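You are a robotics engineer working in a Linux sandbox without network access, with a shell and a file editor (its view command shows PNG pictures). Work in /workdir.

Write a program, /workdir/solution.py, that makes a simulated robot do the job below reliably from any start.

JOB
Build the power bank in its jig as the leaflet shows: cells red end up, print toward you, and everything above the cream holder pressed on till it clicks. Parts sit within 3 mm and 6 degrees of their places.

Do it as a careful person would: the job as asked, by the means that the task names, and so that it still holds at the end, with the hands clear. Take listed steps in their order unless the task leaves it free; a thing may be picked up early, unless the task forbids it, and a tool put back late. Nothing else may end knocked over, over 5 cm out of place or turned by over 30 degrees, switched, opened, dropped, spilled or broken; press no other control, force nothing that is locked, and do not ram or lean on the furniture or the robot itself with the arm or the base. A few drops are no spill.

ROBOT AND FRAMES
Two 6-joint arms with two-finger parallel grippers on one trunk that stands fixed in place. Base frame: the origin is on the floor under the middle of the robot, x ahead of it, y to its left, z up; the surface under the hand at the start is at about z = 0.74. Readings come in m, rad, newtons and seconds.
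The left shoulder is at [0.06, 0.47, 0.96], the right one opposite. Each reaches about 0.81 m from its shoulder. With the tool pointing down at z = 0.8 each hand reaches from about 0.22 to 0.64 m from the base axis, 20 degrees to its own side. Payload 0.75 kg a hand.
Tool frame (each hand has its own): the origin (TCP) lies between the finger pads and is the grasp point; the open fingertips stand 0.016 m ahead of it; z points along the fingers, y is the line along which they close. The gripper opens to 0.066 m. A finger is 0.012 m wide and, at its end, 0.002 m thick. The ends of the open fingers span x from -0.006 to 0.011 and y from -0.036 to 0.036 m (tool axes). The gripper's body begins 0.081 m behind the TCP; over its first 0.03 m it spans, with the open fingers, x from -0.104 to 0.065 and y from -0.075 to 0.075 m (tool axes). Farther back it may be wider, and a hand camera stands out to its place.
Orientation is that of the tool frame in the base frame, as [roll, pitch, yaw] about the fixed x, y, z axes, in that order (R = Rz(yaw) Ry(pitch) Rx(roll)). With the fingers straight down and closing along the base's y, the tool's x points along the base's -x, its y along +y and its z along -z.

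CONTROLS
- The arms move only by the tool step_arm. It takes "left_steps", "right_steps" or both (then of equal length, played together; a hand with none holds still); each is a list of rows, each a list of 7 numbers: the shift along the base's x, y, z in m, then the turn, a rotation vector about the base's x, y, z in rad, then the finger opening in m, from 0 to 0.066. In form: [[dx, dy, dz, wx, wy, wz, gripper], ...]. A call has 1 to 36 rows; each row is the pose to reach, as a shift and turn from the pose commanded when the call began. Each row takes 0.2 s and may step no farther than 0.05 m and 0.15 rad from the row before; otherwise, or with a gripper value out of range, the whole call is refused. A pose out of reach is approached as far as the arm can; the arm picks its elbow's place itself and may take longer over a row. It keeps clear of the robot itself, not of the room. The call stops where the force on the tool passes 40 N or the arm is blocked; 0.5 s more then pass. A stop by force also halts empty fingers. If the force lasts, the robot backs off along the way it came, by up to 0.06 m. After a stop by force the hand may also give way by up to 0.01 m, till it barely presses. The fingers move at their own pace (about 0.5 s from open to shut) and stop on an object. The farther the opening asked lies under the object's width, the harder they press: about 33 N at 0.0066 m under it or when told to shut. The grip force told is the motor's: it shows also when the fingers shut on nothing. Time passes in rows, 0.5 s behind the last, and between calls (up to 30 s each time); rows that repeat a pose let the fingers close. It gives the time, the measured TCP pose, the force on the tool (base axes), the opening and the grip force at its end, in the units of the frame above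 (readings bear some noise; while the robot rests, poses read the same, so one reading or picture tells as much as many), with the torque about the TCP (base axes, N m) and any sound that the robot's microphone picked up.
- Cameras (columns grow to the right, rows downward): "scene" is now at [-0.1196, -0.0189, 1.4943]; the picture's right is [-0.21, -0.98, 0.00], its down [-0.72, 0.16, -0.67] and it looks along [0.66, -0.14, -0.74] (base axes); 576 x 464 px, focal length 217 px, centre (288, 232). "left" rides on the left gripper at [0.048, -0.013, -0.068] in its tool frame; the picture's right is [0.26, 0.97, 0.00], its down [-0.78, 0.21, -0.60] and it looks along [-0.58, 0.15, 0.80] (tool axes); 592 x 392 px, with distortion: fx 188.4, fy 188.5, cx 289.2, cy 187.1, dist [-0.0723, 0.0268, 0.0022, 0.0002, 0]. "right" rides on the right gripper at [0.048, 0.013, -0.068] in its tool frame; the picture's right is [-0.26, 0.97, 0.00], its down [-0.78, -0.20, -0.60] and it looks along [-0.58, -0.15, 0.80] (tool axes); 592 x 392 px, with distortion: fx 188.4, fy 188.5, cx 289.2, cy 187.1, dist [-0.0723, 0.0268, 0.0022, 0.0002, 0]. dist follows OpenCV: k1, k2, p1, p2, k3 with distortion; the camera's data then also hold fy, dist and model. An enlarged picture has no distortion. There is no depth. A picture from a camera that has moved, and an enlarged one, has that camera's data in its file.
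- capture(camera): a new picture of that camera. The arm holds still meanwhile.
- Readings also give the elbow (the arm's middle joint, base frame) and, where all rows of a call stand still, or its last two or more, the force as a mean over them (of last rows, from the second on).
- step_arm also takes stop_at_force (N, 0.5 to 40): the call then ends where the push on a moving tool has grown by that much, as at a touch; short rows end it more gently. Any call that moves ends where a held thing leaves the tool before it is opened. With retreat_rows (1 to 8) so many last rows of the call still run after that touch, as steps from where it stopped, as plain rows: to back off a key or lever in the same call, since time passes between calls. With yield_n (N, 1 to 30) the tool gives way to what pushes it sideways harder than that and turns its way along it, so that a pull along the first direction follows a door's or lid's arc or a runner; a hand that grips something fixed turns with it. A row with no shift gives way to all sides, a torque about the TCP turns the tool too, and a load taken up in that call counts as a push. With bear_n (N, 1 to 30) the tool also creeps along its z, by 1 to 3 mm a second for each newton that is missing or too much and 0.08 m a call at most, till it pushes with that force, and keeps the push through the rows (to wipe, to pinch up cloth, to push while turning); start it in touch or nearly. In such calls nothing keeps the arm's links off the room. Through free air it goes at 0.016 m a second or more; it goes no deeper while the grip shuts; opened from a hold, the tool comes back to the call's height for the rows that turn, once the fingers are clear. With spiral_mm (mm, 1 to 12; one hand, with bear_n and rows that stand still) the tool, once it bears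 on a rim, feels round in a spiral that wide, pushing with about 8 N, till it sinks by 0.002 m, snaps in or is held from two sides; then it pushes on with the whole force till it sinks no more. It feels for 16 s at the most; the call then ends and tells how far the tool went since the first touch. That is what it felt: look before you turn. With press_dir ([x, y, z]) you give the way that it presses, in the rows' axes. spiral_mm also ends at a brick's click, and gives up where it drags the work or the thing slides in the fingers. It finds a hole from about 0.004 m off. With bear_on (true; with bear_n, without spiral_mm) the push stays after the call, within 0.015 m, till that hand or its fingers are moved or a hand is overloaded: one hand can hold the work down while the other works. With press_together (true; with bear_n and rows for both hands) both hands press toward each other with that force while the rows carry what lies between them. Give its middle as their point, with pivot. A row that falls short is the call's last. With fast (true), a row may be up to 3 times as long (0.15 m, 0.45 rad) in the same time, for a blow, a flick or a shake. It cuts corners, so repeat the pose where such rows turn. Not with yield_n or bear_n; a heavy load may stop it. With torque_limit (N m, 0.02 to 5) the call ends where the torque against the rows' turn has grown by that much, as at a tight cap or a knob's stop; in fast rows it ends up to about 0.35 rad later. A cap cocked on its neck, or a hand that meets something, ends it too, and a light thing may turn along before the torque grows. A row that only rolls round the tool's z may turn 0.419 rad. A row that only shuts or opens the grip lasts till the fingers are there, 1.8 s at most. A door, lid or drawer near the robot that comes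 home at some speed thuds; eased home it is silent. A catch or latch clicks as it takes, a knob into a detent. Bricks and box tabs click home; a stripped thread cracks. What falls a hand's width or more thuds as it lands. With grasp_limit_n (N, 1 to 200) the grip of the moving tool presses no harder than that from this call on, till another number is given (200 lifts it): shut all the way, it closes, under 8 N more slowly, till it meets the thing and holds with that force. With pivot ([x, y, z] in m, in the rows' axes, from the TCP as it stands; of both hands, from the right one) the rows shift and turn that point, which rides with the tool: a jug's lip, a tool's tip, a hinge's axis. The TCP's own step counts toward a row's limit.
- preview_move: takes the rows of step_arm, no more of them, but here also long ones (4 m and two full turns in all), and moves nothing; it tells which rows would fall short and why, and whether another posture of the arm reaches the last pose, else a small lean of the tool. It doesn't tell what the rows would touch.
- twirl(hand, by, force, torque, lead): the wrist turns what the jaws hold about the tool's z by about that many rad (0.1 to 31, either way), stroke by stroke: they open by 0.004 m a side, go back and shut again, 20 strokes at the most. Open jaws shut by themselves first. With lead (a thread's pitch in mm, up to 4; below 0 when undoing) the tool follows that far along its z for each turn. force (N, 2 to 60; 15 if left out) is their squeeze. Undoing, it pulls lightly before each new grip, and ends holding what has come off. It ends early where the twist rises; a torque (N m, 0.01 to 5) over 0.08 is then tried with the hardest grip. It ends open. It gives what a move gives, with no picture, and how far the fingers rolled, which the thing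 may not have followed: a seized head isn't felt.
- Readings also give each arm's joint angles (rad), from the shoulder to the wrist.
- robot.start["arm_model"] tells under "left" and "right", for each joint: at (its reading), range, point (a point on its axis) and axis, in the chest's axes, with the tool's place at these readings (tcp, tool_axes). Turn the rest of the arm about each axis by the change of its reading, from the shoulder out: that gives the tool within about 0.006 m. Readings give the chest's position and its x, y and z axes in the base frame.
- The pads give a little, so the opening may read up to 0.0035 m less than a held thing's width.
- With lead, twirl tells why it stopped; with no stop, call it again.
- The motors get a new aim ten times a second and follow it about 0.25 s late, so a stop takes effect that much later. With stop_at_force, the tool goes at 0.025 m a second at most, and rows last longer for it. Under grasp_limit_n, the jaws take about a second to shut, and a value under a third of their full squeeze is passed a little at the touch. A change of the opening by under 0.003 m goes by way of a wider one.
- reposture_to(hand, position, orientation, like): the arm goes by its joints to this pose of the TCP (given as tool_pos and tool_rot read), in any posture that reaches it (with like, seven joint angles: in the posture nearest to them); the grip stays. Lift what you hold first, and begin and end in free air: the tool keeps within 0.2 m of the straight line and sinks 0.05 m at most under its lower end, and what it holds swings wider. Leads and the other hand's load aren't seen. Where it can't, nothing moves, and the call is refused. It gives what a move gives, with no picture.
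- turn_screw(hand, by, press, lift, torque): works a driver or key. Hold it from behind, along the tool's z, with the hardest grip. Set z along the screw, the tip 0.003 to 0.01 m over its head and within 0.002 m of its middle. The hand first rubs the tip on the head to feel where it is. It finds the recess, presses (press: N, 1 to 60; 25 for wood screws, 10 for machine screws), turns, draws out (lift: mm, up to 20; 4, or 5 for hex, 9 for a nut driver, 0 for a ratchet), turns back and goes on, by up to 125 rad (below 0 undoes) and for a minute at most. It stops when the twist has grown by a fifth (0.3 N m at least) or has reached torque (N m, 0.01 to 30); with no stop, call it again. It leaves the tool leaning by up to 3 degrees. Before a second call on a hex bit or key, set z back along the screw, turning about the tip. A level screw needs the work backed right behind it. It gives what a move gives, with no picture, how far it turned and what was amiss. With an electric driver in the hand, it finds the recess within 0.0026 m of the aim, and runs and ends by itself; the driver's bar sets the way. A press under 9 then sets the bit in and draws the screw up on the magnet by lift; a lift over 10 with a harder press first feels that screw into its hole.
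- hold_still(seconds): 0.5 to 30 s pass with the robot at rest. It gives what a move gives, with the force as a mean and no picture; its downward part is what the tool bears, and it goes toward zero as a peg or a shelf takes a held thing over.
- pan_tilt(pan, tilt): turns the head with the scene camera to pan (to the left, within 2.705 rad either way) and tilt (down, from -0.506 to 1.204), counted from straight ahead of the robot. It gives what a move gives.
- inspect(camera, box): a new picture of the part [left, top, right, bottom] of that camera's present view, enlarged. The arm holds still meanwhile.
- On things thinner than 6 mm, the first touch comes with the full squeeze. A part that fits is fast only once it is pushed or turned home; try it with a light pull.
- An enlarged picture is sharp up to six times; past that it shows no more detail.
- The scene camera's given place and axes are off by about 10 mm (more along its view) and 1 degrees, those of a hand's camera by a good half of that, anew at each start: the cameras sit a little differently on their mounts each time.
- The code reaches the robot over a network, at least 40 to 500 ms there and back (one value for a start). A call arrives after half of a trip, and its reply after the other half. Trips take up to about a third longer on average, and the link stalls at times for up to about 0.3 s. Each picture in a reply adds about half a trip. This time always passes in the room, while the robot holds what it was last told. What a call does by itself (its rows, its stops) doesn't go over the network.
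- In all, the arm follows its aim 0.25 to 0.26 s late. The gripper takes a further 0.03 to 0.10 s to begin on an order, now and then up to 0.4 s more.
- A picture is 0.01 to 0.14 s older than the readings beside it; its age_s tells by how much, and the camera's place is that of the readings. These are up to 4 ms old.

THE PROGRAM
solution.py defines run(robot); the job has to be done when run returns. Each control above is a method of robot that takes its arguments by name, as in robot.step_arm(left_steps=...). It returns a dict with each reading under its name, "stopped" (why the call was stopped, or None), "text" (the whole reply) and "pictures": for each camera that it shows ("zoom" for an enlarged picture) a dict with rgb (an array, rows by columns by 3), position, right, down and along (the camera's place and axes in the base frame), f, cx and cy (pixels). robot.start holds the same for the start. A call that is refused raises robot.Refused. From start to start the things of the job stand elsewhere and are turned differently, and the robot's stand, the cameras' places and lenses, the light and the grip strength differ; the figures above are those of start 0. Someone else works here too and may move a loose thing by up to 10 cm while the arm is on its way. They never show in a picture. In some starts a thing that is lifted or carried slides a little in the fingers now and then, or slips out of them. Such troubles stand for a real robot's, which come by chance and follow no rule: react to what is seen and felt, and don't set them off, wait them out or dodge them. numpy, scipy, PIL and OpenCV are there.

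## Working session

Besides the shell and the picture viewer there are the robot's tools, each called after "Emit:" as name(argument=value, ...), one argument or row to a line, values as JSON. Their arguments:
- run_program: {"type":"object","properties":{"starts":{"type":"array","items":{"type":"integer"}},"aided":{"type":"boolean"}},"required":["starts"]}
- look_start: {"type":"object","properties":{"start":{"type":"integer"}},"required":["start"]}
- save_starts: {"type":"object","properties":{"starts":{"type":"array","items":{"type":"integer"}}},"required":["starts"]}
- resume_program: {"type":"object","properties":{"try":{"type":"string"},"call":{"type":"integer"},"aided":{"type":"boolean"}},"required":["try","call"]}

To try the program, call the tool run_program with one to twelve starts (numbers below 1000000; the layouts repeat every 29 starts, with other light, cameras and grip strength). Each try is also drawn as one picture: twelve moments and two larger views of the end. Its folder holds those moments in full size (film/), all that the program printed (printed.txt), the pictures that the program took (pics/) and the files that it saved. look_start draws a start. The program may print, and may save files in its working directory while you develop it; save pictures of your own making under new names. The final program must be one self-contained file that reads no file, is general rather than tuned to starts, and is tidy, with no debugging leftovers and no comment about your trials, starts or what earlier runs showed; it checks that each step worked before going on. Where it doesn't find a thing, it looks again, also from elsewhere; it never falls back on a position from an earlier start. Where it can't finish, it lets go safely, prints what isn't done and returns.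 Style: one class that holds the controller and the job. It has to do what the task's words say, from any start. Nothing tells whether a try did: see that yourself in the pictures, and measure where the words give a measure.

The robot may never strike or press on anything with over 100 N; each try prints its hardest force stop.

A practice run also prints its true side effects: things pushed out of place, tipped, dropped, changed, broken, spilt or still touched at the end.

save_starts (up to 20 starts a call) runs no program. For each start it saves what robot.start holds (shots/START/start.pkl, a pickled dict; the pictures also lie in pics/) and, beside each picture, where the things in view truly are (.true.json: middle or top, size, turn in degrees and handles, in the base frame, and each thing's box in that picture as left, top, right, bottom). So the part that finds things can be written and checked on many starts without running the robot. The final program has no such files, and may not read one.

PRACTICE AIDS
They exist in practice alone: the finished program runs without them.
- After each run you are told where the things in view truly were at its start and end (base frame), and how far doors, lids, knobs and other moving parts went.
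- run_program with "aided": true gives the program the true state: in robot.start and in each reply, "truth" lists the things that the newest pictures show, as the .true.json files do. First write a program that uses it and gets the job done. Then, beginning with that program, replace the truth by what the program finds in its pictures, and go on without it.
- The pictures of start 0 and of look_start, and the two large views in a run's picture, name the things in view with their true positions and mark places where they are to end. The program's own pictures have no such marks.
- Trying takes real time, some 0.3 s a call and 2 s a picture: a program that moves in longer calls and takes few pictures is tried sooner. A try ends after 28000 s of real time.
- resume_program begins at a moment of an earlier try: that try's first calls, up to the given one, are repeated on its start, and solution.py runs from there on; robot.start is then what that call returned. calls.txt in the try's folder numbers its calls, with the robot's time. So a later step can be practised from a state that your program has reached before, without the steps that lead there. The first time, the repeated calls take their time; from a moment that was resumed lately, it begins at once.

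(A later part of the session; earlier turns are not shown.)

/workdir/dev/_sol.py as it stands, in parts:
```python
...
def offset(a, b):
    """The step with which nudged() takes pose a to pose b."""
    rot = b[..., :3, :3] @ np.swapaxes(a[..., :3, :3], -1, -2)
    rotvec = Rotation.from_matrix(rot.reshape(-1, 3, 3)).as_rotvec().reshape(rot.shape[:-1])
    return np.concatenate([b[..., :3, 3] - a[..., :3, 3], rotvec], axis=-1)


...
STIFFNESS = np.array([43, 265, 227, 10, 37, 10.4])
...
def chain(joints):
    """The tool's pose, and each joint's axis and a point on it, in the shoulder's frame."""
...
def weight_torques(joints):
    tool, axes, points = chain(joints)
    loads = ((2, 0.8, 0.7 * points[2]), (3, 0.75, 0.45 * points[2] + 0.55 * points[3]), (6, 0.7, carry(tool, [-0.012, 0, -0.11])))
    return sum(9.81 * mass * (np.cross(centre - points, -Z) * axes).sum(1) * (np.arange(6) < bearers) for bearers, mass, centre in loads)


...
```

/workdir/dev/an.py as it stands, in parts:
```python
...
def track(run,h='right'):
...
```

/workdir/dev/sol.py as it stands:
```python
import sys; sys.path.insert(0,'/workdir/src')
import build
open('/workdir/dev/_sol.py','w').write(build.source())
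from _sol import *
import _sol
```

```bash
cd /workdir/dev; head -120 ../runs/019_start0/printed.txt | cut -c1-150
```

```text
cell 0
  pick right 2.0 [ 1.5    1.5   54.879] 0.018000000000000002
   50 far 0.83/88 [ 0.  -1.9  1.9] [ 6.  9. 27.] sd [0.3 0.2 0.9] [ 3.  3. 49.]
   52 near 0.77/87 [0.1 0.  0.2] [-1.  0.  5.] sd [0.2 0.1 0.7] [ 2.  3. 34.]
   54 at  [ 0.3 -0.5 -0.2] [-1.  3. -2.] 
   opening 16.9 for 18.0
   57 in hand 0.82/71 [-0.3  1.3 -1.1] [ -9. -25. -10.] sd [0.4 0.2 0.8] [ 4.  6. 30.]
  move right seat 1.7
REFUSED reposture_to it found no way there; nothing moved
REFUSED reposture_to it found no way there; nothing moved
REFUSED reposture_to it found no way there; nothing moved
   67 stack right 0.75/18 [ 0.9 -0.3  0.1] [0. 0. 1.] sd [0.2 0.2 0.9] [5. 5. 4.]
   67   thing 0.86/71 [2.4 1.2 1.2] [ 14. -39.   8.] sd [0.4 0.2 0.9] [ 5.  7. 31.]
   68 stack left 0.89/386 [-1.   1.4  0.1] [-1. -0.  2.] sd [0.7 0.5 0.6] [2. 2. 2.]
   68   thing 0.27/68 [-1.   0.4 -2.3] [-12.  -9.  21.] sd [0.3 0.2 0.4] [ 4.  6. 31.]
   70 stack right 0.62/19 [0.2 0.1 0.1] [1. 0. 0.] sd [0.3 0.3 0.9] [4. 5. 5.]
   70   thing 0.84/71 [-0.6  0.1  0.2] [0. 7. 2.] sd [0.3 0.2 0.7] [ 5.  6. 18.]
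   71 stack left 0.84/354 [-0.1 -0.  -0. ] [-0.  0.  0.] sd [0.7 0.5 0.6] [3. 2. 2.]
   71   thing 0.49/62 [-0.9  0.  -1.9] [-6. -6.  5.] sd [0.3 0.2 0.3] [ 4.  5. 18.]
   peck 0 [ 0.2 -0.3] 2.4 [ 1.5  0.3 19.4] [-0.2  1.2 18.3] [-0.  7.  0.] [-0.4, 0.3, 4.3] 
   peck 1 [-0.  -0.3] 1.5 [-0.8 -0.1 21.8] [-1.6  1.2 18.5] [ 7. 11. -6.] [-7.2, -5.1, 5.3] 
   peck 2 [ 0.2 -0.6] 3.7 [ 2.1  0.6 21.3] [-0.8  1.8 19. ] [8. 7. 0.] [-2.7, -2.5, 4.6] 
   87 stack right 0.67/20 [-0.3 -0.2 -0.1] [ 0. -0. -1.] sd [0.3 0.2 0.9] [5. 5. 4.]
   87   thing 0.86/70 [ 0.4 -0.4  0.7] [ 0. -2.  5.] sd [0.3 0.2 0.7] [ 5.  6. 19.]
   88 stack left 0.88/354 [-0.3  0.1 -0.3] [-0.  0.  0.] sd [0.7 0.5 0.6] [3. 2. 2.]
   88   thing 0.52/64 [-0.6  0.  -1.5] [-7. -4.  3.] sd [0.2 0.2 0.3] [ 4.  5. 19.]
   peck 3 [ 0.2 -0.6] 1.5 [-0.5 -0.9 21.3] [ 0.4  1.4 17.6] [ 3.  5. -0.] [1.5, 1.5, 2.9] 
   peck 4 [ 0.2 -0.6] 2.0 [-0.9 -0.8 21.7] [-2.6  0.9 17.7] [ 7. 12. -2.] [4.3, 1.4, 4.0] 
   peck 5 [ 0.2 -0.6] 2.0 [ 0.1  0.4 23.4] [-1.   0.3 17.8] [ 0.  2. -3.] [0.3, 1.1, 4.5] 
   104 stack right 0.61/22 [ 0.1 -0.1  0.1] [-0.  0. -0.] sd [0.3 0.3 0.9] [5. 5. 4.]
   104   thing 0.86/70 [-0.4 -0.2  0.8] [5. 6. 3.] sd [0.3 0.2 0.7] [ 5.  6. 19.]
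   105 stack left 0.88/353 [ 0.3 -0.8 -0.2] [-0.  0. -1.] sd [0.7 0.5 0.6] [3. 2. 2.]
   105   thing 0.49/65 [-0.4  0.1 -0.8] [-7. -3.  2.] sd [0.2 0.2 0.3] [ 4.  5. 19.]
   peck 6 [ 0.2 -0.6] 1.0 [-0.  -0.5 19.6] [-0.5  0.9 17.5] [ 2.  6. -2.] [1.9, 1.0, 2.9] 
   peck 7 [ 0.2 -0.6] 1.2 [-0.2 -1.1 20.5] [-1.6 -1.4 17.7] [-0.  6.  2.] [-9.6, -5.8, 4.0] 
   peck 8 [ 0.2 -0.6] 1.3 [ 0.2 -1.3 20.5] [ 0.4  0.1 17.6] [ 3.  6. -5.] [-10.7, -7.1, 3.8] 
   119 stack right 0.60/21 [0.  0.1 0. ] [ 0.  0. -0.] sd [0.3 0.2 0.9] [5. 5. 4.]
   119   thing 0.86/71 [-0.5 -0.   0.8] [7. 7. 3.] sd [0.3 0.2 0.7] [ 5.  6. 19.]
   120 stack left 0.87/354 [-0.   0.2 -0.1] [-0.  0.  0.] sd [0.7 0.5 0.6] [3. 2. 2.]
   120   thing 0.49/66 [-0.4  0.1 -0.6] [-7. -3.  3.] sd [0.2 0.2 0.3] [ 4.  5. 19.]
   peck 9 [ 0.2 -0.6] 2.1 [-0.4 -0.1 24.1] [ 0.3  0.6 17.7] [1. 2. 1.] [-8.2, -5.9, 5.4] 
   peck 10 [ 0.2 -0.6] 2.2 [ 0.5  0.7 21.2] [-1.5 -0.1 17.9] [ 4.  8. -1.] [-5.7, -2.3, 2.6] 
   peck 11 [ 0.2 -0.6] 4.5 [ 1.4  1.8 23. ] [-0.2  0.2 17.9] [ 1.  6. -2.] [-11.8, -7.6, 4.6] 
   136 stack right 0.47/19 [-0.2 -0.3 -0.1] [ 0.  0. -1.] sd [0.3 0.2 0.9] [5. 5. 5.]
   136   thing 0.88/70 [ 0.1 -0.8  0.6] [1. 2. 1.] sd [0.4 0.2 0.7] [ 5.  6. 19.]
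   137 stack left 0.86/353 [-0.1 -0.  -0.1] [-0. -0. -1.] sd [0.7 0.5 0.6] [3. 2. 2.]
   137   thing 0.57/62 [-0.6  0.1 -0.9] [-4.  2. -0.] sd [0.3 0.2 0.3] [ 5.  6. 19.]
   peck 12 [-0.  -0.6] 3.7 [-1.3  0.9 24.5] [-1.1 -0.  17.9] [4. 4. 4.] [1.5, 1.5, 3.5] 
   peck 13 [-0.  -0.6] 1.1 [-0.3 -0.3 22.8] [-1.   0.9 17.9] [11.  6. -2.] [-1.3, -1.5, 5.1] 
   peck 14 [ 0.7 -1.8] 2.5 [ 0.5 -3.  18.3] [-0.6 -1.5 18.5] [ 3.  5. -3.] [1.9, 2.7, 4.0] 
   153 stack right 0.73/18 [-0.1  0.5 -0.4] [ 0. -0. -1.] sd [0.3 0.3 0.8] [5. 5. 5.]
   153   thing 0.82/72 [-1.6 -1.3  0.5] [-12.  25.   1.] sd [0.3 0.2 0.6] [ 5.  6. 19.]
   154 stack left 0.85/348 [ 0.3 -0.5  0.1] [-1. -1. -1.] sd [0.7 0.5 0.6] [3. 2. 2.]
   154   thing 0.64/65 [-0.7  0.2 -0.9] [-1.  2.  6.] sd [0.2 0.2 0.3] [ 5.  5. 19.]
   peck 15 [1.5 0.7] 1.3 [ 2.   0.7 19.8] [ 2.  -0.7 14.6] [-1. -4.  9.] [-11.6, -9.7, 2.3] 
   sunk [ 0.9 -2.   0.7] [-11.   7.  -7.] [-4.9, -3.9, 2.7] 
   162 stack left 0.85/345 [-0.1 -0.5 -0.3] [ 1. -1.  6.] sd [0.7 0.5 0.6] [3. 2. 2.]
   162   thing 0.77/7 [ 0.4 -0.5  0. ] [-2.  1. -0.] sd [0.6 0.6 3. ] [20. 24. 30.]
   163 stack right 0.73/53 [-0.1 -0.6  0.6] [ 2. -0.  1.] sd [0.3 0.2 0.6] [3. 4. 4.]
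   163   thing 0.86/72 [-0.4 -0.5  0. ] [0. 2. 5.] sd [0.4 0.2 0.7] [ 5.  8. 28.]
   seated [ 0.  -1.   0.1 -2.   2.8  5.3]
checkpoint 163  real 189 s
cell 1
  pick left 4.6 [ 2.51   0.672 55.5  ] 0.018000000000000002
   168 far 0.71/70 [ 0.1 -3.1  0.1] [-3.  2. -2.] sd [0.4 1.  0.3] [10.  5. 79.]
   170 near 0.90/32 [0.2 0.  0. ] [-1. -1. -1.] sd [0.3 0.8 0.2] [10.  5. 79.]
   172 at  [0.4 0.6 0.7] [ 3. -2. -2.] 
   opening 16.9 for 18.0
   175 in hand 0.93/42 [-2.7  0.3  1.7] [ 14. -29.   7.] sd [0.3 0.6 0.2] [14.  7. 39.]
  move left rest 4.5
REFUSED reposture_to it found no way there; nothing moved
   181 down  [1.5 0.5 0.8] [ 2. -7.  3.] 
  pick right 1.4 [-1.061 -1.837 54.879] 0.018000000000000002
   188 far 0.82/88 [0.7 0.8 1.9] [ -4.  11. -18.] sd [0.2 0.2 0.9] [ 3.  3. 41.]
   190 near 0.78/87 [-0.3  0.   0.3] [ 2. -0. -7.] sd [0.2 0.2 0.7] [ 3.  2. 36.]
   192 at  [ 0.5 -1.  -0.2] [-4. -5.  1.] 
   opening 16.7 for 18.0
   195 in hand 0.87/69 [-1.   1.5 -1.5] [-14. -33. -12.] sd [0.2 0.4 0.7] [ 5.  3. 32.]
  move right seat 1.7
   202 stack right 0.79/40 [ 0.5 -0.7  0.6] [ 0. -1.  2.] sd [0.3 0.2 0.5] [4. 4. 3.]
   202   thing 0.80/67 [-1.2 -0.8 -0.1] [-11.  18.   7.] sd [0.3 0.3 0.8] [ 6.  6. 38.]
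   203 stack left 0.78/280 [-0.8 -1.9 -0.4] [2. 0. 6.] sd [0.4 0.1 0.2] [2. 2. 1.]
   203   thing 0.65/59 [-0.6  0.5 -2. ] [-1. -3. 53.] sd [0.3 0.2 0.2] [ 4.  5. 33.]
   205 stack right 0.78/70 [ 0.6 -0.1  0.9] [ 2.  1. -1.] sd [0.3 0.2 0.5] [3. 3. 3.]
   205   thing 0.83/71 [ 1.1 -0.4  0.8] [  6. -21.   1.] sd [0.4 0.2 0.6] [ 4.  5. 19.]
   206 stack left 0.80/253 [-0.3  0.1  0.1] [-1.  1.  2.] sd [0.4 0.1 0.2] [2. 2. 1.]
   206   thing 0.67/61 [-0.1  0.1 -0. ] [0. 1. 3.] sd [0.3 0.2 0.2] [ 3.  5. 19.]
   peck 0 [ 0.2 -0.3] 0.4 [ 0.3 -0.3 20.5] [ 0.8  0.3 17.5] [ 2. -2. -2.] [0.6, 1.9, 2.4] 
   peck 1 [ 0.2 -0.3] 1.6 [ 0.7  0.5 21.9] [-0.2 -0.3 17.3] [-1.  4. -1.] [-2.2, -1.6, 3.3] 
   peck 2 [ 0.2 -0.1] 4.0 [ 1.1  2.1 22.7] [-0.4  1.9 17.7] [10.  0.  2.] [-10.7, -8.0, 2.1] 
   222 stack right 0.77/67 [ 0.1  0.  -0. ] [0. 2. 1.] sd [0.3 0.2 0.4] [3. 4. 3.]
   222   thing 0.82/71 [ 0.5 -0.2  0.5] [ 5. -8.  4.] sd [0.3 0.2 0.6] [ 4.  5. 19.]
   223 stack left 0.80/263 [-0.2 -0.1 -0. ] [-1. -1. -0.] sd [0.4 0.1 0.2] [2. 2. 1.]
   223   thing 0.66/58 [-0.2  0.2 -0.5] [-2. -1.  6.] sd [0.3 0.1 0.2] [ 3.  5. 18.]
   peck 3 [ 0.2 -0.1] 0.7 [ 0.6  0.1 21. ] [-0.6  0.5 17.5] [0. 3. 1.] [1.0, 2.0, 3.3] 
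   peck 4 [ 0.2 -0.1] 4.0 [-0.   2.1 24.3] [ 0.6  0.9 18. ] [8. 1. 1.] [0.8, 0.8, 2.5] 
   peck 5 [ 0.2 -0.1] 1.5 [-0.5  0.2 22.7] [-0.5  0.9 17.5] [ 2.  9. -2.] [-5.4, -3.3, 4.8] 
   238 stack right 0.76/72 [0.1 0.1 0.3] [-1.  0.  1.] sd [0.4 0.2 0.4] [3. 4. 3.]
   238   thing 0.82/69 [-2.5 -1.2  0.3] [-10.  35.  -0.] sd [0.3 0.2 0.6] [ 4.  5. 19.]
   239 stack left 0.79/250 [-0.   0.1  0.1] [-1.  1.  0.] sd [0.4 0.1 0.2] [2. 2. 1.]
   239   thing 0.71/58 [0.  0.3 0. ] [ 1. -1.  7.] sd [0.3 0.2 0.2] [ 3.  4. 18.]
   peck 6 [-0.5 -0.6] 1.5 [ 0.1 -0.1 21.1] [-1.   0.5 17. ] [3. 1. 5.] [-12.0, -9.1, 3.6] 
   peck 7 [-0.8 -0.8] 1.7 [-0.1 -1.5 20.6] [-0.8  0.3 15.9] [6. 2. 2.] [1.9, 0.4, 0.9] 
   peck 8 [ 0.5 -0.1] 1.6 [ 1.4  0.2 20.9] [-0.3  0.2 15.2] [-1.  6.  0.] [-11.0, -7.1, 0.9] 
   sunk [-1.3  1.2  1.1] [ 9. -1.  6.] [-7.9, -4.7, 3.1] 
   257 stack left 0.79/249 [ 0.1  0.1 -0.1] [-0. -1. -0.] sd [0.4 0.1 0.2] [2. 2. 1.]
   257   thing 0.82/63 [-0.1  0.1 -0.3] [ -2. -14.  -2.] sd [0.7 0.3 0.4] [ 5.  8. 30.]
   258 stack right 0.72/89 [-0.7 -0.1 -1.1] [-1. -1. -0.] sd [0.2 0.1 0.5] [2. 3. 3.]
   258   thing 0.83/69 [ 0.2 -0.1 -0.2] [-3.  5. 10.] sd [0.4 0.2 0.2] [ 3.  6. 27.]
   seated [ 0.  -0.1  0.1 -4.4 -8.8  8.2]
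checkpoint 258  real 349 s
cell 2
  pick left 4.3 [ 3.346  0.897 34.   ] 0.018000000000000002
   266 far 0.92/30 [-0.2 -1.7 -0.9] [ 1. -0. -2.] sd [0.5 1.3 0.2] [21.  8. 80.]
   268 near 0.90/31 [0.1 0.6 0.2] [9. 3. 2.] sd [0.4 1.  0.2] [18.  7. 78.]
   270 at  [-0.  -0.4  1. ] [-3.  1. -1.] 
   opening 16.8 for 18.0
   273 in hand 0.85/43 [-2.   0.1  0.7] [33.  1.  2.] sd [0.4 0.8 0.1] [18.  9. 38.]
  move left rest 4.2
REFUSED reposture_to it found no way there; nothing moved
```

```bash
cd /workdir/dev; export OMP_NUM_THREADS=1; cat > q.py <<'E'
from an import *
np.set_printoptions(linewidth=250,suppress=True,precision=0,formatter={'float':lambda x:'%4.0f'%x})
O=[o for o in track('019_start0') if 200<o.n<256 and o.call=='step_arm']; q0=O[0].q; print(q0*100, weight_torques(q0)*10)
last=O[0]
for o in O[1:]:
    ori=offset(chain(o.c)[0],o.T)
    print(o.n,'%2d'%len(o.rows),'dc',(o.c-last.c)*1e3,'dq',(o.q-last.q)*1e3,'c-q',(o.c-o.q)*1e3,'tau',o.tau*10,'K(c-q)-tau',((o.c-o.q)+o.tau/STIFFNESS)*1e3); last=o
E
python3 q.py
```

```text
[  60   97   94   32   44  269] [   0   90   35   -1    4    0]
204  6 dc [  21  -29   36 -146  -52  169] dq [  14    0   32 -139  -49  159] c-q [   5  -43   -4    3   -4    3] tau [ -11   10  -20   -1  -15   -0] K(c-q)-tau [ -21  -39  -13   -8  -44   -1]
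207  2 dc [   1   -2  -12   10   -5    7] dq [   1   -1    1   24   -8   -5] c-q [   5  -44  -17  -11   -1   15] tau [   3   20   -3    0   -5    0] K(c-q)-tau [  12  -36  -19   -7  -14   16]
208  2 dc [  -9   -2   16   16    0   -0] dq [  -0   -3   10    9    1    3] c-q [  -4  -43  -11   -4   -2   12] tau [  -6   24   10   -1    1   -0] K(c-q)-tau [ -19  -34   -7  -17    1    9]
209  2 dc [  -2   -1   -8    0   -8  -19] dq [  -2   -1   -2    3   -8  -16] c-q [  -4  -43  -17   -7   -2    8] tau [   9   24   11    1    4    0] K(c-q)-tau [  17  -34  -12    1    9   11]
210  5 dc [  -2   37   17   39  -19  -40] dq [  -2    4    5   18  -11  -17] c-q [  -4  -10   -5   14  -11  -14] tau [   8  -17  -13    2   -4    1] K(c-q)-tau [  15  -17  -10   33  -20   -8]
211  2 dc [  -1  -35  -12   -8   16    8] dq [  -3   -1   -0   16   13  -16] c-q [  -2  -44  -17  -10   -7    9] tau [   4   34   19   -0    6    0] K(c-q)-tau [   8  -31   -8  -11    9   11]
212  2 dc [   7   -3   -2   -0    0   -4] dq [   1   -4   -2  -16   -4   12] c-q [   4  -43  -17    6   -3   -7] tau [  -2   27   12   -1    3   -0] K(c-q)-tau [  -1  -33  -12   -3    5   -8]
213  2 dc [   3   -0    0   -2    0   13] dq [   0   -1   -1    3    2    0] c-q [   7  -43  -16    1   -4    6] tau [  -2   37   21   -2    6   -2] K(c-q)-tau [   3  -29   -7  -24   11   -9]
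214  2 dc [   1    0    0    2   -1   -1] dq [   1   -0   -1    0    0    2] c-q [   7  -42  -15    3   -6    3] tau [  -2   27   15   -2    4   -1] K(c-q)-tau [   3  -32   -9  -15    6   -8]
215  6 dc [   1   38   14    8  -16  -15] dq [   1    6    5   13  -12  -10] c-q [   7  -10   -6   -2   -9   -2] tau [  -0  -18   -6    1    1    1] K(c-q)-tau [   6  -17   -8    5   -7    3]
216  2 dc [   1  -35  -13  -16   16   18] dq [   2   -3    0   -6    5    5] c-q [   6  -43  -19  -12    2   11] tau [   2   26    4    0   -2    0] K(c-q)-tau [  11  -33  -18  -11   -4   13]
217  2 dc [ -11   -4    2    8   -3  -14] dq [   1   -3    0   -3    3   -0] c-q [  -6  -44  -18   -1   -5   -3] tau [   6   29   14    1    4    1] K(c-q)-tau [   9  -33  -11    9    5    6]
218  2 dc [  -1   -0   -1    0   -1    6] dq [  -4   -2   -0    7   -3   -3] c-q [  -3  -42  -19   -8   -3    7] tau [   3   34   12    0    1    1] K(c-q)-tau [   5  -29  -13   -3    1   13]
219  2 dc [   9   26    0    4   -0  -10] dq [   0    0   -0   -2   -4  -11] c-q [   6  -16  -18   -2    1    8] tau [  -2    4    8   -0    5   -0] K(c-q)-tau [   3  -14  -15   -6   14    7]
220  6 dc [   2   16   -2   -0  -10    5] dq [   3   12   -6   -5   -5    9] c-q [   6  -12  -14    3   -4    4] tau [  -1    1   23   -1   14   -0] K(c-q)-tau [   5  -11   -4   -7   34   -0]
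221  2 dc [ -10  -30  -18  -14   24   15] dq [   0    0   -8  -14   16   14] c-q [  -4  -42  -25    3    4    5] tau [  -4   38   22   -2    7   -0] K(c-q)-tau [ -14  -27  -15  -13   22    1]
224  2 dc [   0   -9   25    6   -3    6] dq [  -0   -6    2    7    6    1] c-q [  -4  -45   -1    2   -5   11] tau [   5   26   -7   -1  -10   -1] K(c-q)-tau [   7  -35   -5   -3  -31    0]
225  2 dc [  -1   -1    1    4   -1   -1] dq [  -0   -0    0   -9    2   20] c-q [  -5  -45   -1   15   -7  -10] tau [  -5   24   -3   -0   -7   -0] K(c-q)-tau [ -15  -36   -2   12  -26  -11]
226  5 dc [  -0   35   14   21  -29  -23] dq [  -1    4   11   32  -23  -30] c-q [  -4  -14    3    4  -13   -4] tau [   7  -25  -18    2   -6    0] K(c-q)-tau [  13  -23   -5   20  -29   -1]
227  2 dc [  10  -32  -22  -19   19   21] dq [   1   -3    1  -16   -2   14] c-q [   5  -44  -20    0    8    3] tau [ -12   29    8   -2   -1   -1] K(c-q)-tau [ -22  -33  -16  -19    4   -2]
228  2 dc [  -0   -7   21    3   -5    2] dq [   1   -3    6    7   -1    0] c-q [   4  -48   -5   -4    4    4] tau [  -9   18  -15   -1  -13   -0] K(c-q)-tau [ -17  -41  -11  -14  -32    0]
229  2 dc [  -8   -3    3    0   -2   -8] dq [  -0   -4    1   -4    7   -0] c-q [  -4  -47   -3    0   -5   -3] tau [   1   17  -15    2  -12    1] K(c-q)-tau [  -1  -40   -9   17  -36    5]
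230  2 dc [  -1   -0  -14   -3   -1    1] dq [  -0   -3   -3   -8   -6    0] c-q [  -5  -44  -14    6    0   -3] tau [  -4   24   -1   -1   -4   -1] K(c-q)-tau [ -14  -35  -14   -7  -11  -10]
231  7 dc [  -1   43   11   18  -10  -16] dq [  -2    7    7   22  -10  -21] c-q [  -4   -8  -11    1   -0    3] tau [   2  -18  -12   -0   -3   -1] K(c-q)-tau [   2  -15  -16   -1   -9   -6]
232  2 dc [  -2  -35  -17  -12   18   15] dq [  -0   -2   -0  -12   12   12] c-q [  -5  -42  -27    2    6    5] tau [  -1   29   17   -1    5   -1] K(c-q)-tau [  -7  -31  -20  -11   18   -1]
233  2 dc [  11   -8    8    2    0    0] dq [   3   -6   -1   -0    7    9] c-q [   3  -43  -18    4   -1   -3] tau [  -3   24    5   -0   -1    0] K(c-q)-tau [  -4  -34  -16   -0   -4   -2]
234  2 dc [  -8   29   -3   -6   -7    0] dq [   0    2   -5   -2   -4   -4] c-q [  -5  -16  -17    0   -4    1] tau [  17   -6   18    1   13    0] K(c-q)-tau [  33  -18   -9   14   32    4]
235  2 dc [  -1    2    0    2   -0    2] dq [  -0    1   -1   -5    0    4] c-q [  -6  -14  -15    8   -5   -1] tau [   4   -3   20   -1   13   -1] K(c-q)-tau [   4  -15   -6   -7   31  -12]
236  6 dc [  -1   15   12   14  -11  -17] dq [  -4   10    2   32  -13  -24] c-q [  -4   -9   -5  -10   -3    7] tau [   3  -26   -5    1    1    1] K(c-q)-tau [   4  -19   -8    2    1   13]
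237  2 dc [   9  -35  -22  -18   20   19] dq [   0   -1   -3  -35   12   27] c-q [   6  -42  -24    7    4   -2] tau [  -9   27   16   -2    4   -1] K(c-q)-tau [ -16  -32  -17  -13   15   -7]
240  2 dc [   2  -10   22  -17   -2   -2] dq [   4   -9    6  -20    2    7] c-q [   4  -43   -7   10   -0  -11] tau [  -4   16  -13   -0  -11    0] K(c-q)-tau [  -5  -37  -13    9  -30  -10]
241  2 dc [   2   26  -10  -14   -0   14] dq [   0   -0    0   -8   -1    6] c-q [   5  -16  -17    5    0   -3] tau [  -8    0    1   -1    1   -0] K(c-q)-tau [ -14  -16  -17   -8    3   -8]
242  2 dc [   1    2   -2   -6    0    6] dq [   1    0    0    0   -3    0] c-q [   6  -15  -19   -2    3    3] tau [  -2    0    8   -1    5   -1] K(c-q)-tau [   1  -15  -16  -10   17   -2]
243  5 dc [   7   19  -17  -57    1   58] dq [   7   17  -25  -53   13   49] c-q [   6  -13  -12   -6   -9   12] tau [  -1   -7   21   -1   14   -1] K(c-q)-tau [   4  -16   -2  -16   30    7]
244  2 dc [  -0  -33  -11   -8   19    9] dq [   1   -0  -13  -12   18   12] c-q [   5  -46  -10   -2   -8    9] tau [ -10   32   21   -2    7   -1] K(c-q)-tau [ -19  -34   -1  -22   11    4]
245  2 dc [ -10   -4   11    5    9   -5] dq [  -0   -1   -1   -7   12   10] c-q [  -5  -49    2   11  -10   -6] tau [  -2   27    7   -1   -1   -0] K(c-q)-tau [  -9  -39    5    3  -12  -10]
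246  2 dc [   0   -1   -2   -6    4    7] dq [  -0   -1    0    0    2    0] c-q [  -5  -50   -1    5   -8    1] tau [  -5   23    0   -1   -5   -0] K(c-q)-tau [ -17  -41   -1   -5  -22   -2]
247  2 dc [   0   -2   -0    0    0    0] dq [   0   -3   -0   -2    4    0] c-q [  -4  -48   -1    7  -11    1] tau [   0   21   -2   -1   -6   -0] K(c-q)-tau [  -4  -40   -2    2  -29   -3]
248  5 dc [   9   37   20   11  -36  -14] dq [  -0    3   22   18  -45  -19] c-q [   5  -14   -3   -0   -3    6] tau [  -5   -8   -7   -1   -3   -1] K(c-q)-tau [  -6  -17   -6  -12  -10   -3]
249  3 dc [  -0  -36  -23  -10   20    9] dq [   1   -5   -8   -9   13   11] c-q [   4  -45  -18   -1    4    5] tau [ -13   23    3   -2   -2   -1] K(c-q)-tau [ -25  -36  -17  -22   -3   -3]
250  2 dc [ -11   -8   20    0   -2   -3] dq [  -0   -5    2  -16    4    8] c-q [  -6  -48   -0   15   -2   -7] tau [  -5   14  -19   -0  -14   -0] K(c-q)-tau [ -19  -43   -8   13  -41   -7]
251  2 dc [  -0   31    1   -8    1    9] dq [  -0   -2    9   -1    1    4] c-q [  -6  -16   -8    9   -3   -2] tau [  -1   -4    2   -1    2   -1] K(c-q)-tau [  -9  -17   -7   -6    1  -12]
252  2 dc [   0    1  -12   -0   -6    3] dq [  -0    0   -1    0   -5    1] c-q [  -5  -14  -19    8   -4   -0] tau [   5    3   24   -1   16   -1] K(c-q)-tau [   6  -13   -8    2   39   -8]
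253  5 dc [  -2   14   -2   24  -12  -24] dq [  -3   13   -3   40  -10  -31] c-q [  -4  -13  -17   -8   -6    7] tau [   5   11   29    0   17    0] K(c-q)-tau [   8   -9   -4   -6   40   11]
254 10 dc [  11   30   -6    5  -23  -12] dq [   3   29   -6   -2  -27  -10] c-q [   3  -13  -17   -0   -3    5] tau [   7   -7   12   -0   10   -1] K(c-q)-tau [  20  -15  -11   -1   24    0]
255  1 dc [   0    0    0    0    0    0] dq [   0    0    1    0   -2    0] c-q [   3  -13  -17   -0   -2    5] tau [  -1   -7    6   -1    5   -1] K(c-q)-tau [   1  -15  -14  -12   12   -3]
```

```bash
cd /workdir/dev; for r in 011 012 013 014; do echo "## $r"; sed -n '/^def exp/,$p' ../runs/${r}_start0/solution.py | cut -c1-220; done; sed -n 1,30p an3.py | cut -c1-200
```

```text
## 011
def exp(job):
    job.stand(); R, L = job.arms
    job.swing(L, PARKED); job.swing(R, np.array([.808, .3, 1.7, -.045, .958, .796])); job.call('hold_still', seconds=1)
    I = np.eye(6); a0 = R.aim.copy(); q0 = R.joints.copy()
    def rd(tag, r):
        f = np.r_[r.get('right_mean force', r['right_force']), r['right_torque']]
        print('%-6s' % tag, 'c', ((R.aim - a0) * 1e3).round(1), 'q', ((R.joints - q0) * 1e3).round(1), 'tau', (jacobian(R.joints).T @ f).round(2))
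    print((a0 - q0) * 1e3)
    for j, d in ((4, .002), (5, .004), (3, .003), (0, .002), (2, .004)):
        for s in [1] * 6 + [-1] * 9 + [1] * 3: rd('j%d' % j, job.play(R, [R.aim + s * d * I[j]]))
    for s in (1, -1, 1, -1): rd('sh1', job.play(R, [R.aim + s * .014 * I[1]]))
    for s in (1, -1, 1, -1): rd('sh5', job.play(R, [R.aim + s * .014 * I[1] * k / 5 for k in range(1, 6)]))
    for s in range(3): rd('hold', job.play(R, [R.aim] * 3))
    for s in [1] * 10: rd('j1', job.play(R, [R.aim + s * .004 * I[1]]))
def run(robot): develop(robot, exp)
## 012
def exp(job):
    job.stand(); R, L = job.arms
    job.swing(L, PARKED); job.swing(R, np.array([.808, .3, 1.7, -.045, .958, .796])); job.call('hold_still', seconds=1)
    I = np.eye(6); a0 = R.aim.copy(); q0 = R.joints.copy()
    def rep(aim):
        tool = chain(aim)[0]; R.aim = aim
        return job.call("reposture_to", hand=R.name, position=(tool[:3, 3] + R.shoulder).tolist(), orientation=Rotation.from_matrix(tool[:3, :3]).as_euler("xyz").tolist(), like=np.insert(aim * R.signs, 2, 0).tolist())
    out = open('ramp.txt', 'w')
    def rd(tag, r):
        f = np.r_[r.get('right_mean force', r['right_force']), r['right_torque']]
        print('%-3s %.1f' % (tag, r['time_s']), 'c', ((R.aim - a0) * 1e3).round(1), 'q', ((R.joints - q0) * 1e3).round(1), 'tau', (jacobian(R.joints).T @ f).round(1)[:3], file=out)
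    for j, d in ((4, .002), (5, .004), (3, .003), (0, .002), (2, .004), (1, .005)):
        for s in [1] * 6 + [-1] * 9 + [1] * 3: rd('j%d' % j, rep(R.aim + s * d * I[j]))
    out.close()
def run(robot): develop(robot, exp)
## 013
def exp(job):
    job.stand(); R, L = job.arms
    job.swing(L, PARKED); job.swing(R, np.array([.808, .3, 1.7, -.045, .958, .796])); job.call('hold_still', seconds=1)
    I = np.eye(6); a0 = R.aim.copy(); q0 = R.joints.copy()
    out = open('ramp.txt', 'w'); ref = []
    def rd(tag, r, see=False):
        f = np.r_[r.get('right_mean force', r['right_force']), r['right_torque']]; extra = ''
        if see:
            z = job.call('inspect', camera='right', box=[246, 40, 346, 106])['pictures']['zoom']; p = picture(z); g = p.smooth.mean(2).astype(np.float32)
            if not ref: ref.extend([g, ray_to_level(p, p.size / 2, .75), p.size / 2]); cv2.imwrite('ref.png', p.rgb[..., ::-1])
            s = cv2.phaseCorrelate(ref[0].copy(), g.copy(), cv2.createHanningWindow(g.shape[::-1], cv2.CV_32F))[0]
            extra = ' seen %s told %s' % ((np.array(s) / p.f * 1e3).round(1), ((project(p, ref[1])[0] - ref[2]) / p.f * 1e3).round(1))
        print('%-3s %.1f' % (tag, r['time_s']), 'q', ((R.joints - q0) * 1e3).round(1), 'tau', (jacobian(R.joints).T @ f).round(1)[:3], extra, file=out)
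    for k in range(10): rd('hold', job.call('hold_still', seconds=1.5))
    for k in range(10): rd('zero', job.play(R, [R.aim] * 4))
    for k in range(12): rd('tiny', job.play(R, [R.aim + 2e-5 * I[5]] * 4))
    for k in range(14): rd('j5', job.play(R, [R.aim + 2e-3 * I[5]] * 4))
    for k in range(14): rd('j5-', job.play(R, [R.aim - 2e-3 * I[5]] * 4))
    for k in range(16): rd('j5b', job.play(R, [R.aim + (-1) ** k * 2e-2 * I[5]] * 4), True)
    out.close()
def run(robot): develop(robot, exp)
## 014
def exp(job):
    job.stand(); R, L = job.arms
    job.swing(L, PARKED); T = at_pad(tl(100, 52, 0), (0, 0, 130)); goto(job, R, T); job.call('hold_still', seconds=1)
    I = np.eye(6); a0 = R.aim.copy(); q0 = R.joints.copy(); p0 = carry(job.tool(R), PAD)
    out = open('ramp.txt', 'w'); print(q0, file=out)
    def rd(tag, r):
        print('%-3s' % tag, 'q', ((R.joints - q0) * 1e3).round().astype(int), 'p', ((carry(job.tool(R), PAD) - p0) * 1e3).round(1), file=out)
    def rows(d, n=3): return job.call('step_arm', right_steps=[list(np.array(d) * min(k + 1, n) / n) + [.066] for k in range(n + 1)])
    for k in range(10): rd('z', rows([0, 0, (-1) ** k * .02, 0, 0, 0]))
    for k in range(8): rd('y', rows([0, (-1) ** k * .006, 0, 0, 0, 0]))
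    for k in range(8): rd('x', rows([(-1) ** k * -.006, 0, 0, 0, 0, 0]))
    for k in range(12): rd('zr', rows([0, 0, (-1) ** k * .02, 0, (-1) ** k * .03, 0]))
    for k in range(12):
        rows([0, 0, .02, 0.01, .03, 0]); rows([0, 0, 0, -.01, -.03, 0]); rd('rz', rows([0, 0, -.02, 0, 0, 0]))
    out.close()
def run(robot): develop(robot, exp)
from an import *
np.set_printoptions(precision=2)
O=[o for o in track('011_start0')][2:]
q=np.array([o.q for o in O]); c=np.array([o.c for o in O])
H=np.arange(0,.014,.0005)
def playfit(c,q):
    s=np.repeat(c[0][None],len(H),0); y=[]
    for v in c:
        s=np.clip(s,v-H[:,None],v+H[:,None]); y.append(s)
    r=(q[:,None]-np.array(y)).std(0)
    return np.array([r.min(0),H[r.argmin(0)]])*1e3
C=chain(c)[0]
def ik(C):
    S=joint_solutions(C); return np.array([s[np.abs(s-a).sum(1).argmin()] for s,a in zip(S,q)])
print(playfit(c,q))
rng=np.random.default_rng(0)
for s in(.0005,.001,.002,.0025,.003,.004,.005):
    b=[]
    for k in range(60):
        o=rng.uniform(0,s,3)*(k>0); D=C.copy(); D[:,:3,3]=np.round((D[:,:3,3]+o)/s)*s-o; r=playfit(ik(D),q); b.append((r[0,3:].sum(),r[0],r[1],o*1e3))
    print(s,b[0][1],min(b,key=lambda x:x[0]))
# raw
for o in O[:22]: print(o.n,np.array(o.e['kw']['right_steps'])[-1,:6]*1e3,o.cnt*1e3,o.e['right_tool_pos'],o.e.get('right_mean force'),o.e['right_torque'])
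```

```bash
cd /workdir/runs; cut -c1-110 013_start0/ramp.txt | sed -n '18,76p'
```

```text
zero 36.0 q [-2.7 -8.2  5.   0.4 -0.2 -1.8] tau [ 0.2  0.2 -0.6] 
zero 37.4 q [-2.8 -8.5  5.1  0.3 -0.  -1.8] tau [ 0.1  0.3 -0.6] 
zero 38.8 q [-2.5 -8.   4.8  0.6 -0.5 -1.8] tau [ 0.1  0.2 -0.5] 
tiny 40.1 q [-2.6 -7.9  4.6  0.5 -0.7 -1.8] tau [ 0.1  0.1 -0.6] 
tiny 41.5 q [-2.6 -8.5  5.   0.5 -0.9 -1.8] tau [ 0.2  0.2 -0.5] 
tiny 42.9 q [-2.7 -8.7  5.1  0.5 -0.8 -1.8] tau [ 0.2  0.3 -0.4] 
tiny 44.2 q [-2.7 -8.9  5.1  0.5 -0.7 -1.8] tau [ 0.1  0.3 -0.4] 
tiny 45.6 q [-2.7 -8.9  5.1  0.5 -0.7 -1.8] tau [ 0.1  0.2 -0.4] 
tiny 46.9 q [-2.7 -9.1  5.1  0.5 -0.6 -1.8] tau [-0.   0.4 -0.3] 
tiny 48.3 q [-2.8 -9.   4.9  0.4 -0.7 -1.9] tau [ 0.1  0.2 -0.4] 
tiny 49.7 q [-2.9 -9.6  5.6  0.6 -2.  -3.7] tau [ 0.1  0.2 -0.3] 
tiny 51.0 q [ -3.2 -10.    5.6   0.5  -1.8  -3.7] tau [ 0.   0.2 -0.3] 
tiny 52.4 q [ -3.2 -10.    5.6   0.5  -1.8  -3.7] tau [ 0.2  0.3 -0.3] 
tiny 53.7 q [ -3.3 -10.3   5.7   0.4  -1.6  -3.7] tau [ 0.1  0.2 -0.3] 
tiny 55.1 q [ -3.3 -10.3   5.7   0.4  -1.6  -3.7] tau [ 0.   0.2 -0.3] 
j5  56.5 q [ -3.3 -10.6   5.8   0.4  -1.7  -3.7] tau [ 0.2  0.2 -0.3] 
j5  57.8 q [ -3.3 -10.6   5.8   0.4  -1.7  -3.7] tau [ 0.1  0.1 -0.4] 
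j5  59.2 q [ -3.4 -10.7   5.7   0.3  -1.9  -3.7] tau [ 0.2  0.2 -0.2] 
j5  60.6 q [ -3.4 -10.6   4.9   0.4  -0.4  -3.7] tau [0.1 0.6 1.1] 
j5  61.9 q [ -3.2 -10.7   5.3  -1.8  -4.2   2.1] tau [-0.1  0.1 -0.7] 
j5  63.3 q [ -3.2 -10.7   5.3  -1.8  -4.2   2.1] tau [ 0.1 -0.1 -1.2] 
j5  64.7 q [ -3.4 -10.9   5.   -1.9   6.7   5. ] tau [-0.   0.6  1.3] 
j5  66.0 q [ -3.4 -10.8   4.1  -1.9   7.2   5. ] tau [-0.1  0.6  1.2] 
j5  67.4 q [ -3.4 -11.    3.8  -1.9   7.1   5. ] tau [-0.   0.5  1.1] 
j5  68.8 q [ -3.2 -10.9   3.5  -4.8   3.   14. ] tau [-0.3  0.6  1.1] 
j5  70.1 q [ -3.2 -11.3   4.   -4.9   1.5  15.8] tau [-0.1 -0.1 -0.3] 
j5  71.5 q [ -3.4 -11.3   3.9  -1.9   1.5  17. ] tau [-0.   0.1 -0.3] 
j5  72.9 q [ -3.7 -10.7   3.6  -1.9  -0.1  17.1] tau [ 0.1 -0.  -0.1] 
j5  74.2 q [ -3.6 -10.6   3.4  -1.8  -0.2  17.1] tau [ 0.2  0.1 -0.1] 
j5- 75.6 q [ -3.7 -10.9   3.6  -1.9  -0.   17.1] tau [ 0.1  0.  -0.2] 
j5- 77.0 q [ -3.7 -10.9   3.6  -1.9  -0.   17.1] tau [ 0.2  0.1 -0.1] 
j5- 78.3 q [ -3.7 -10.9   3.6  -1.9  -0.   17.1] tau [ 0.1  0.2 -0.1] 
j5- 79.7 q [ -3.8 -10.9   3.6  -1.6  -0.   17.1] tau [ 0.1  0.  -0.1] 
j5- 81.1 q [ -3.8 -10.7   3.3  -1.6  -0.3  17.1] tau [-0.2  0.1 -0.2] 
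j5- 82.4 q [ -4.  -10.8   3.4  -1.7  -0.2  17.1] tau [-0.1 -0.2 -0.6] 
j5- 83.8 q [ -4.1 -11.    3.4  -4.8  -0.1  17. ] tau [-0.  -0.  -0.3] 
j5- 85.2 q [ -3.8 -11.1   3.6  -5.    0.1  17.1] tau [ 0.  -0.  -0.3] 
j5- 86.6 q [ -3.8 -11.1   3.6  -5.    0.1  17.1] tau [-0.1  0.  -0.2] 
j5- 87.9 q [ -3.8 -11.1   3.6  -5.    0.1  17.1] tau [ 0.  -0.1 -0.3] 
j5- 89.3 q [ -3.8 -11.1   3.6  -5.    0.1  17.1] tau [-0.3  0.3  0.3] 
j5- 90.7 q [ -3.1 -11.7   3.8  -1.6   5.4   2.1] tau [0.  0.4 1.2] 
j5- 92.0 q [ -3.1 -11.7   3.5  -1.6   5.2   2.1] tau [0.2 0.5 1.1] 
j5- 93.4 q [ -3.1 -11.7   3.2  -1.6   5.1   2.1] tau [-0.1  0.4  1.2] 
j5b 94.8 q [ -3.1 -11.8   3.1   2.3   4.3   2.1] tau [0.2 0.2 0.3]  seen [0. 0.] told [ 0. -0.]
j5b 96.3 q [ -2.9 -11.7   2.5  -1.4   5.8   0.1] tau [-0.1  0.4  0.6]  seen [ 3.9 -5.6] told [ 3.6 -5.2]
j5b 97.8 q [ -3.1 -12.    3.    0.5   2.4  10.3] tau [0.1 0.2 0. ]  seen [-3.6 -5. ] told [-2.6 -6.4]
j5b 99.2 q [ -3.2 -11.4   2.5  -1.8   1.8   0.1] tau [ 0.1  0.  -0.3]  seen [  1.2 -10.7] told [  2.2 -11.5]
j5b 100.7 q [ -3.3 -11.3   2.3   2.1   1.7  10.1] tau [ 0.1 -0.1 -0.7]  seen [-4.5 -4.1] told [-3.5 -4. ]
j5b 102.2 q [ -2.8 -11.3   2.4  -3.4   1.7  10.1] tau [-0.   0.2 -0.2]  seen [ -0.9 -10.7] told [ -0.2 -11. ]
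j5b 103.7 q [ -3.1 -11.8   2.9   2.2   1.4  10.1] tau [0.2 0.1 0.2]  seen [-5.1 -3. ] told [-4.  -4.9]
j5b 105.2 q [ -3.1 -11.9   2.7  -1.8   1.4   0.1] tau [ 0.   0.1 -0.2]  seen [ 0.1 -9.9] told [-0.1 -8.3]
j5b 106.7 q [ -3.3 -11.6   2.4   0.3   3.1   9.2] tau [ 0.   0.  -0.2]  seen [-1.1 -5.8] told [-0.1 -5.9]
j5b 108.2 q [ -3.2 -11.8   2.4  -3.7   3.1   9.2] tau [-0.1  0.1 -0.2]  seen [  2.2 -12.3] told [  1.8 -11.8]
j5b 109.7 q [ -3.3 -12.5   3.7   0.2   1.1   9.2] tau [ 0.1 -0.  -0.6]  seen [-1.6 -6. ] told [ 0.1 -6.9]
j5b 111.1 q [ -3.2 -12.5   3.8  -3.7   1.1   9.2] tau [-0.2 -0.  -0.2]  seen [  1.8 -12.4] told [  2.3 -12.5]
j5b 112.6 q [ -3.1 -12.1   3.3  -1.7  -2.4  10.1] tau [-0.  -0.4 -1.5]  seen [ -7.6 -11.4] told [ -6.  -10.4]
j5b 114.1 q [ -3.3 -12.3   3.8  -1.8  -4.    0. ] tau [ 0.1 -0.5 -1.4]  seen [ -5.7 -14.1] told [ -4.3 -11.7]
j5b 115.6 q [ -3.  -12.7   4.5  -1.6   0.5  12.1] tau [-0.  -0.1 -0.1]  seen [-1.9 -8.4] told [-0.3 -8.7]
j5b 117.0 q [ -3.  -12.6   4.4  -3.7   0.5   2. ] tau [-0.  -0.  -0.3]  seen [  2.  -12.6] told [  3.  -12.6]
```

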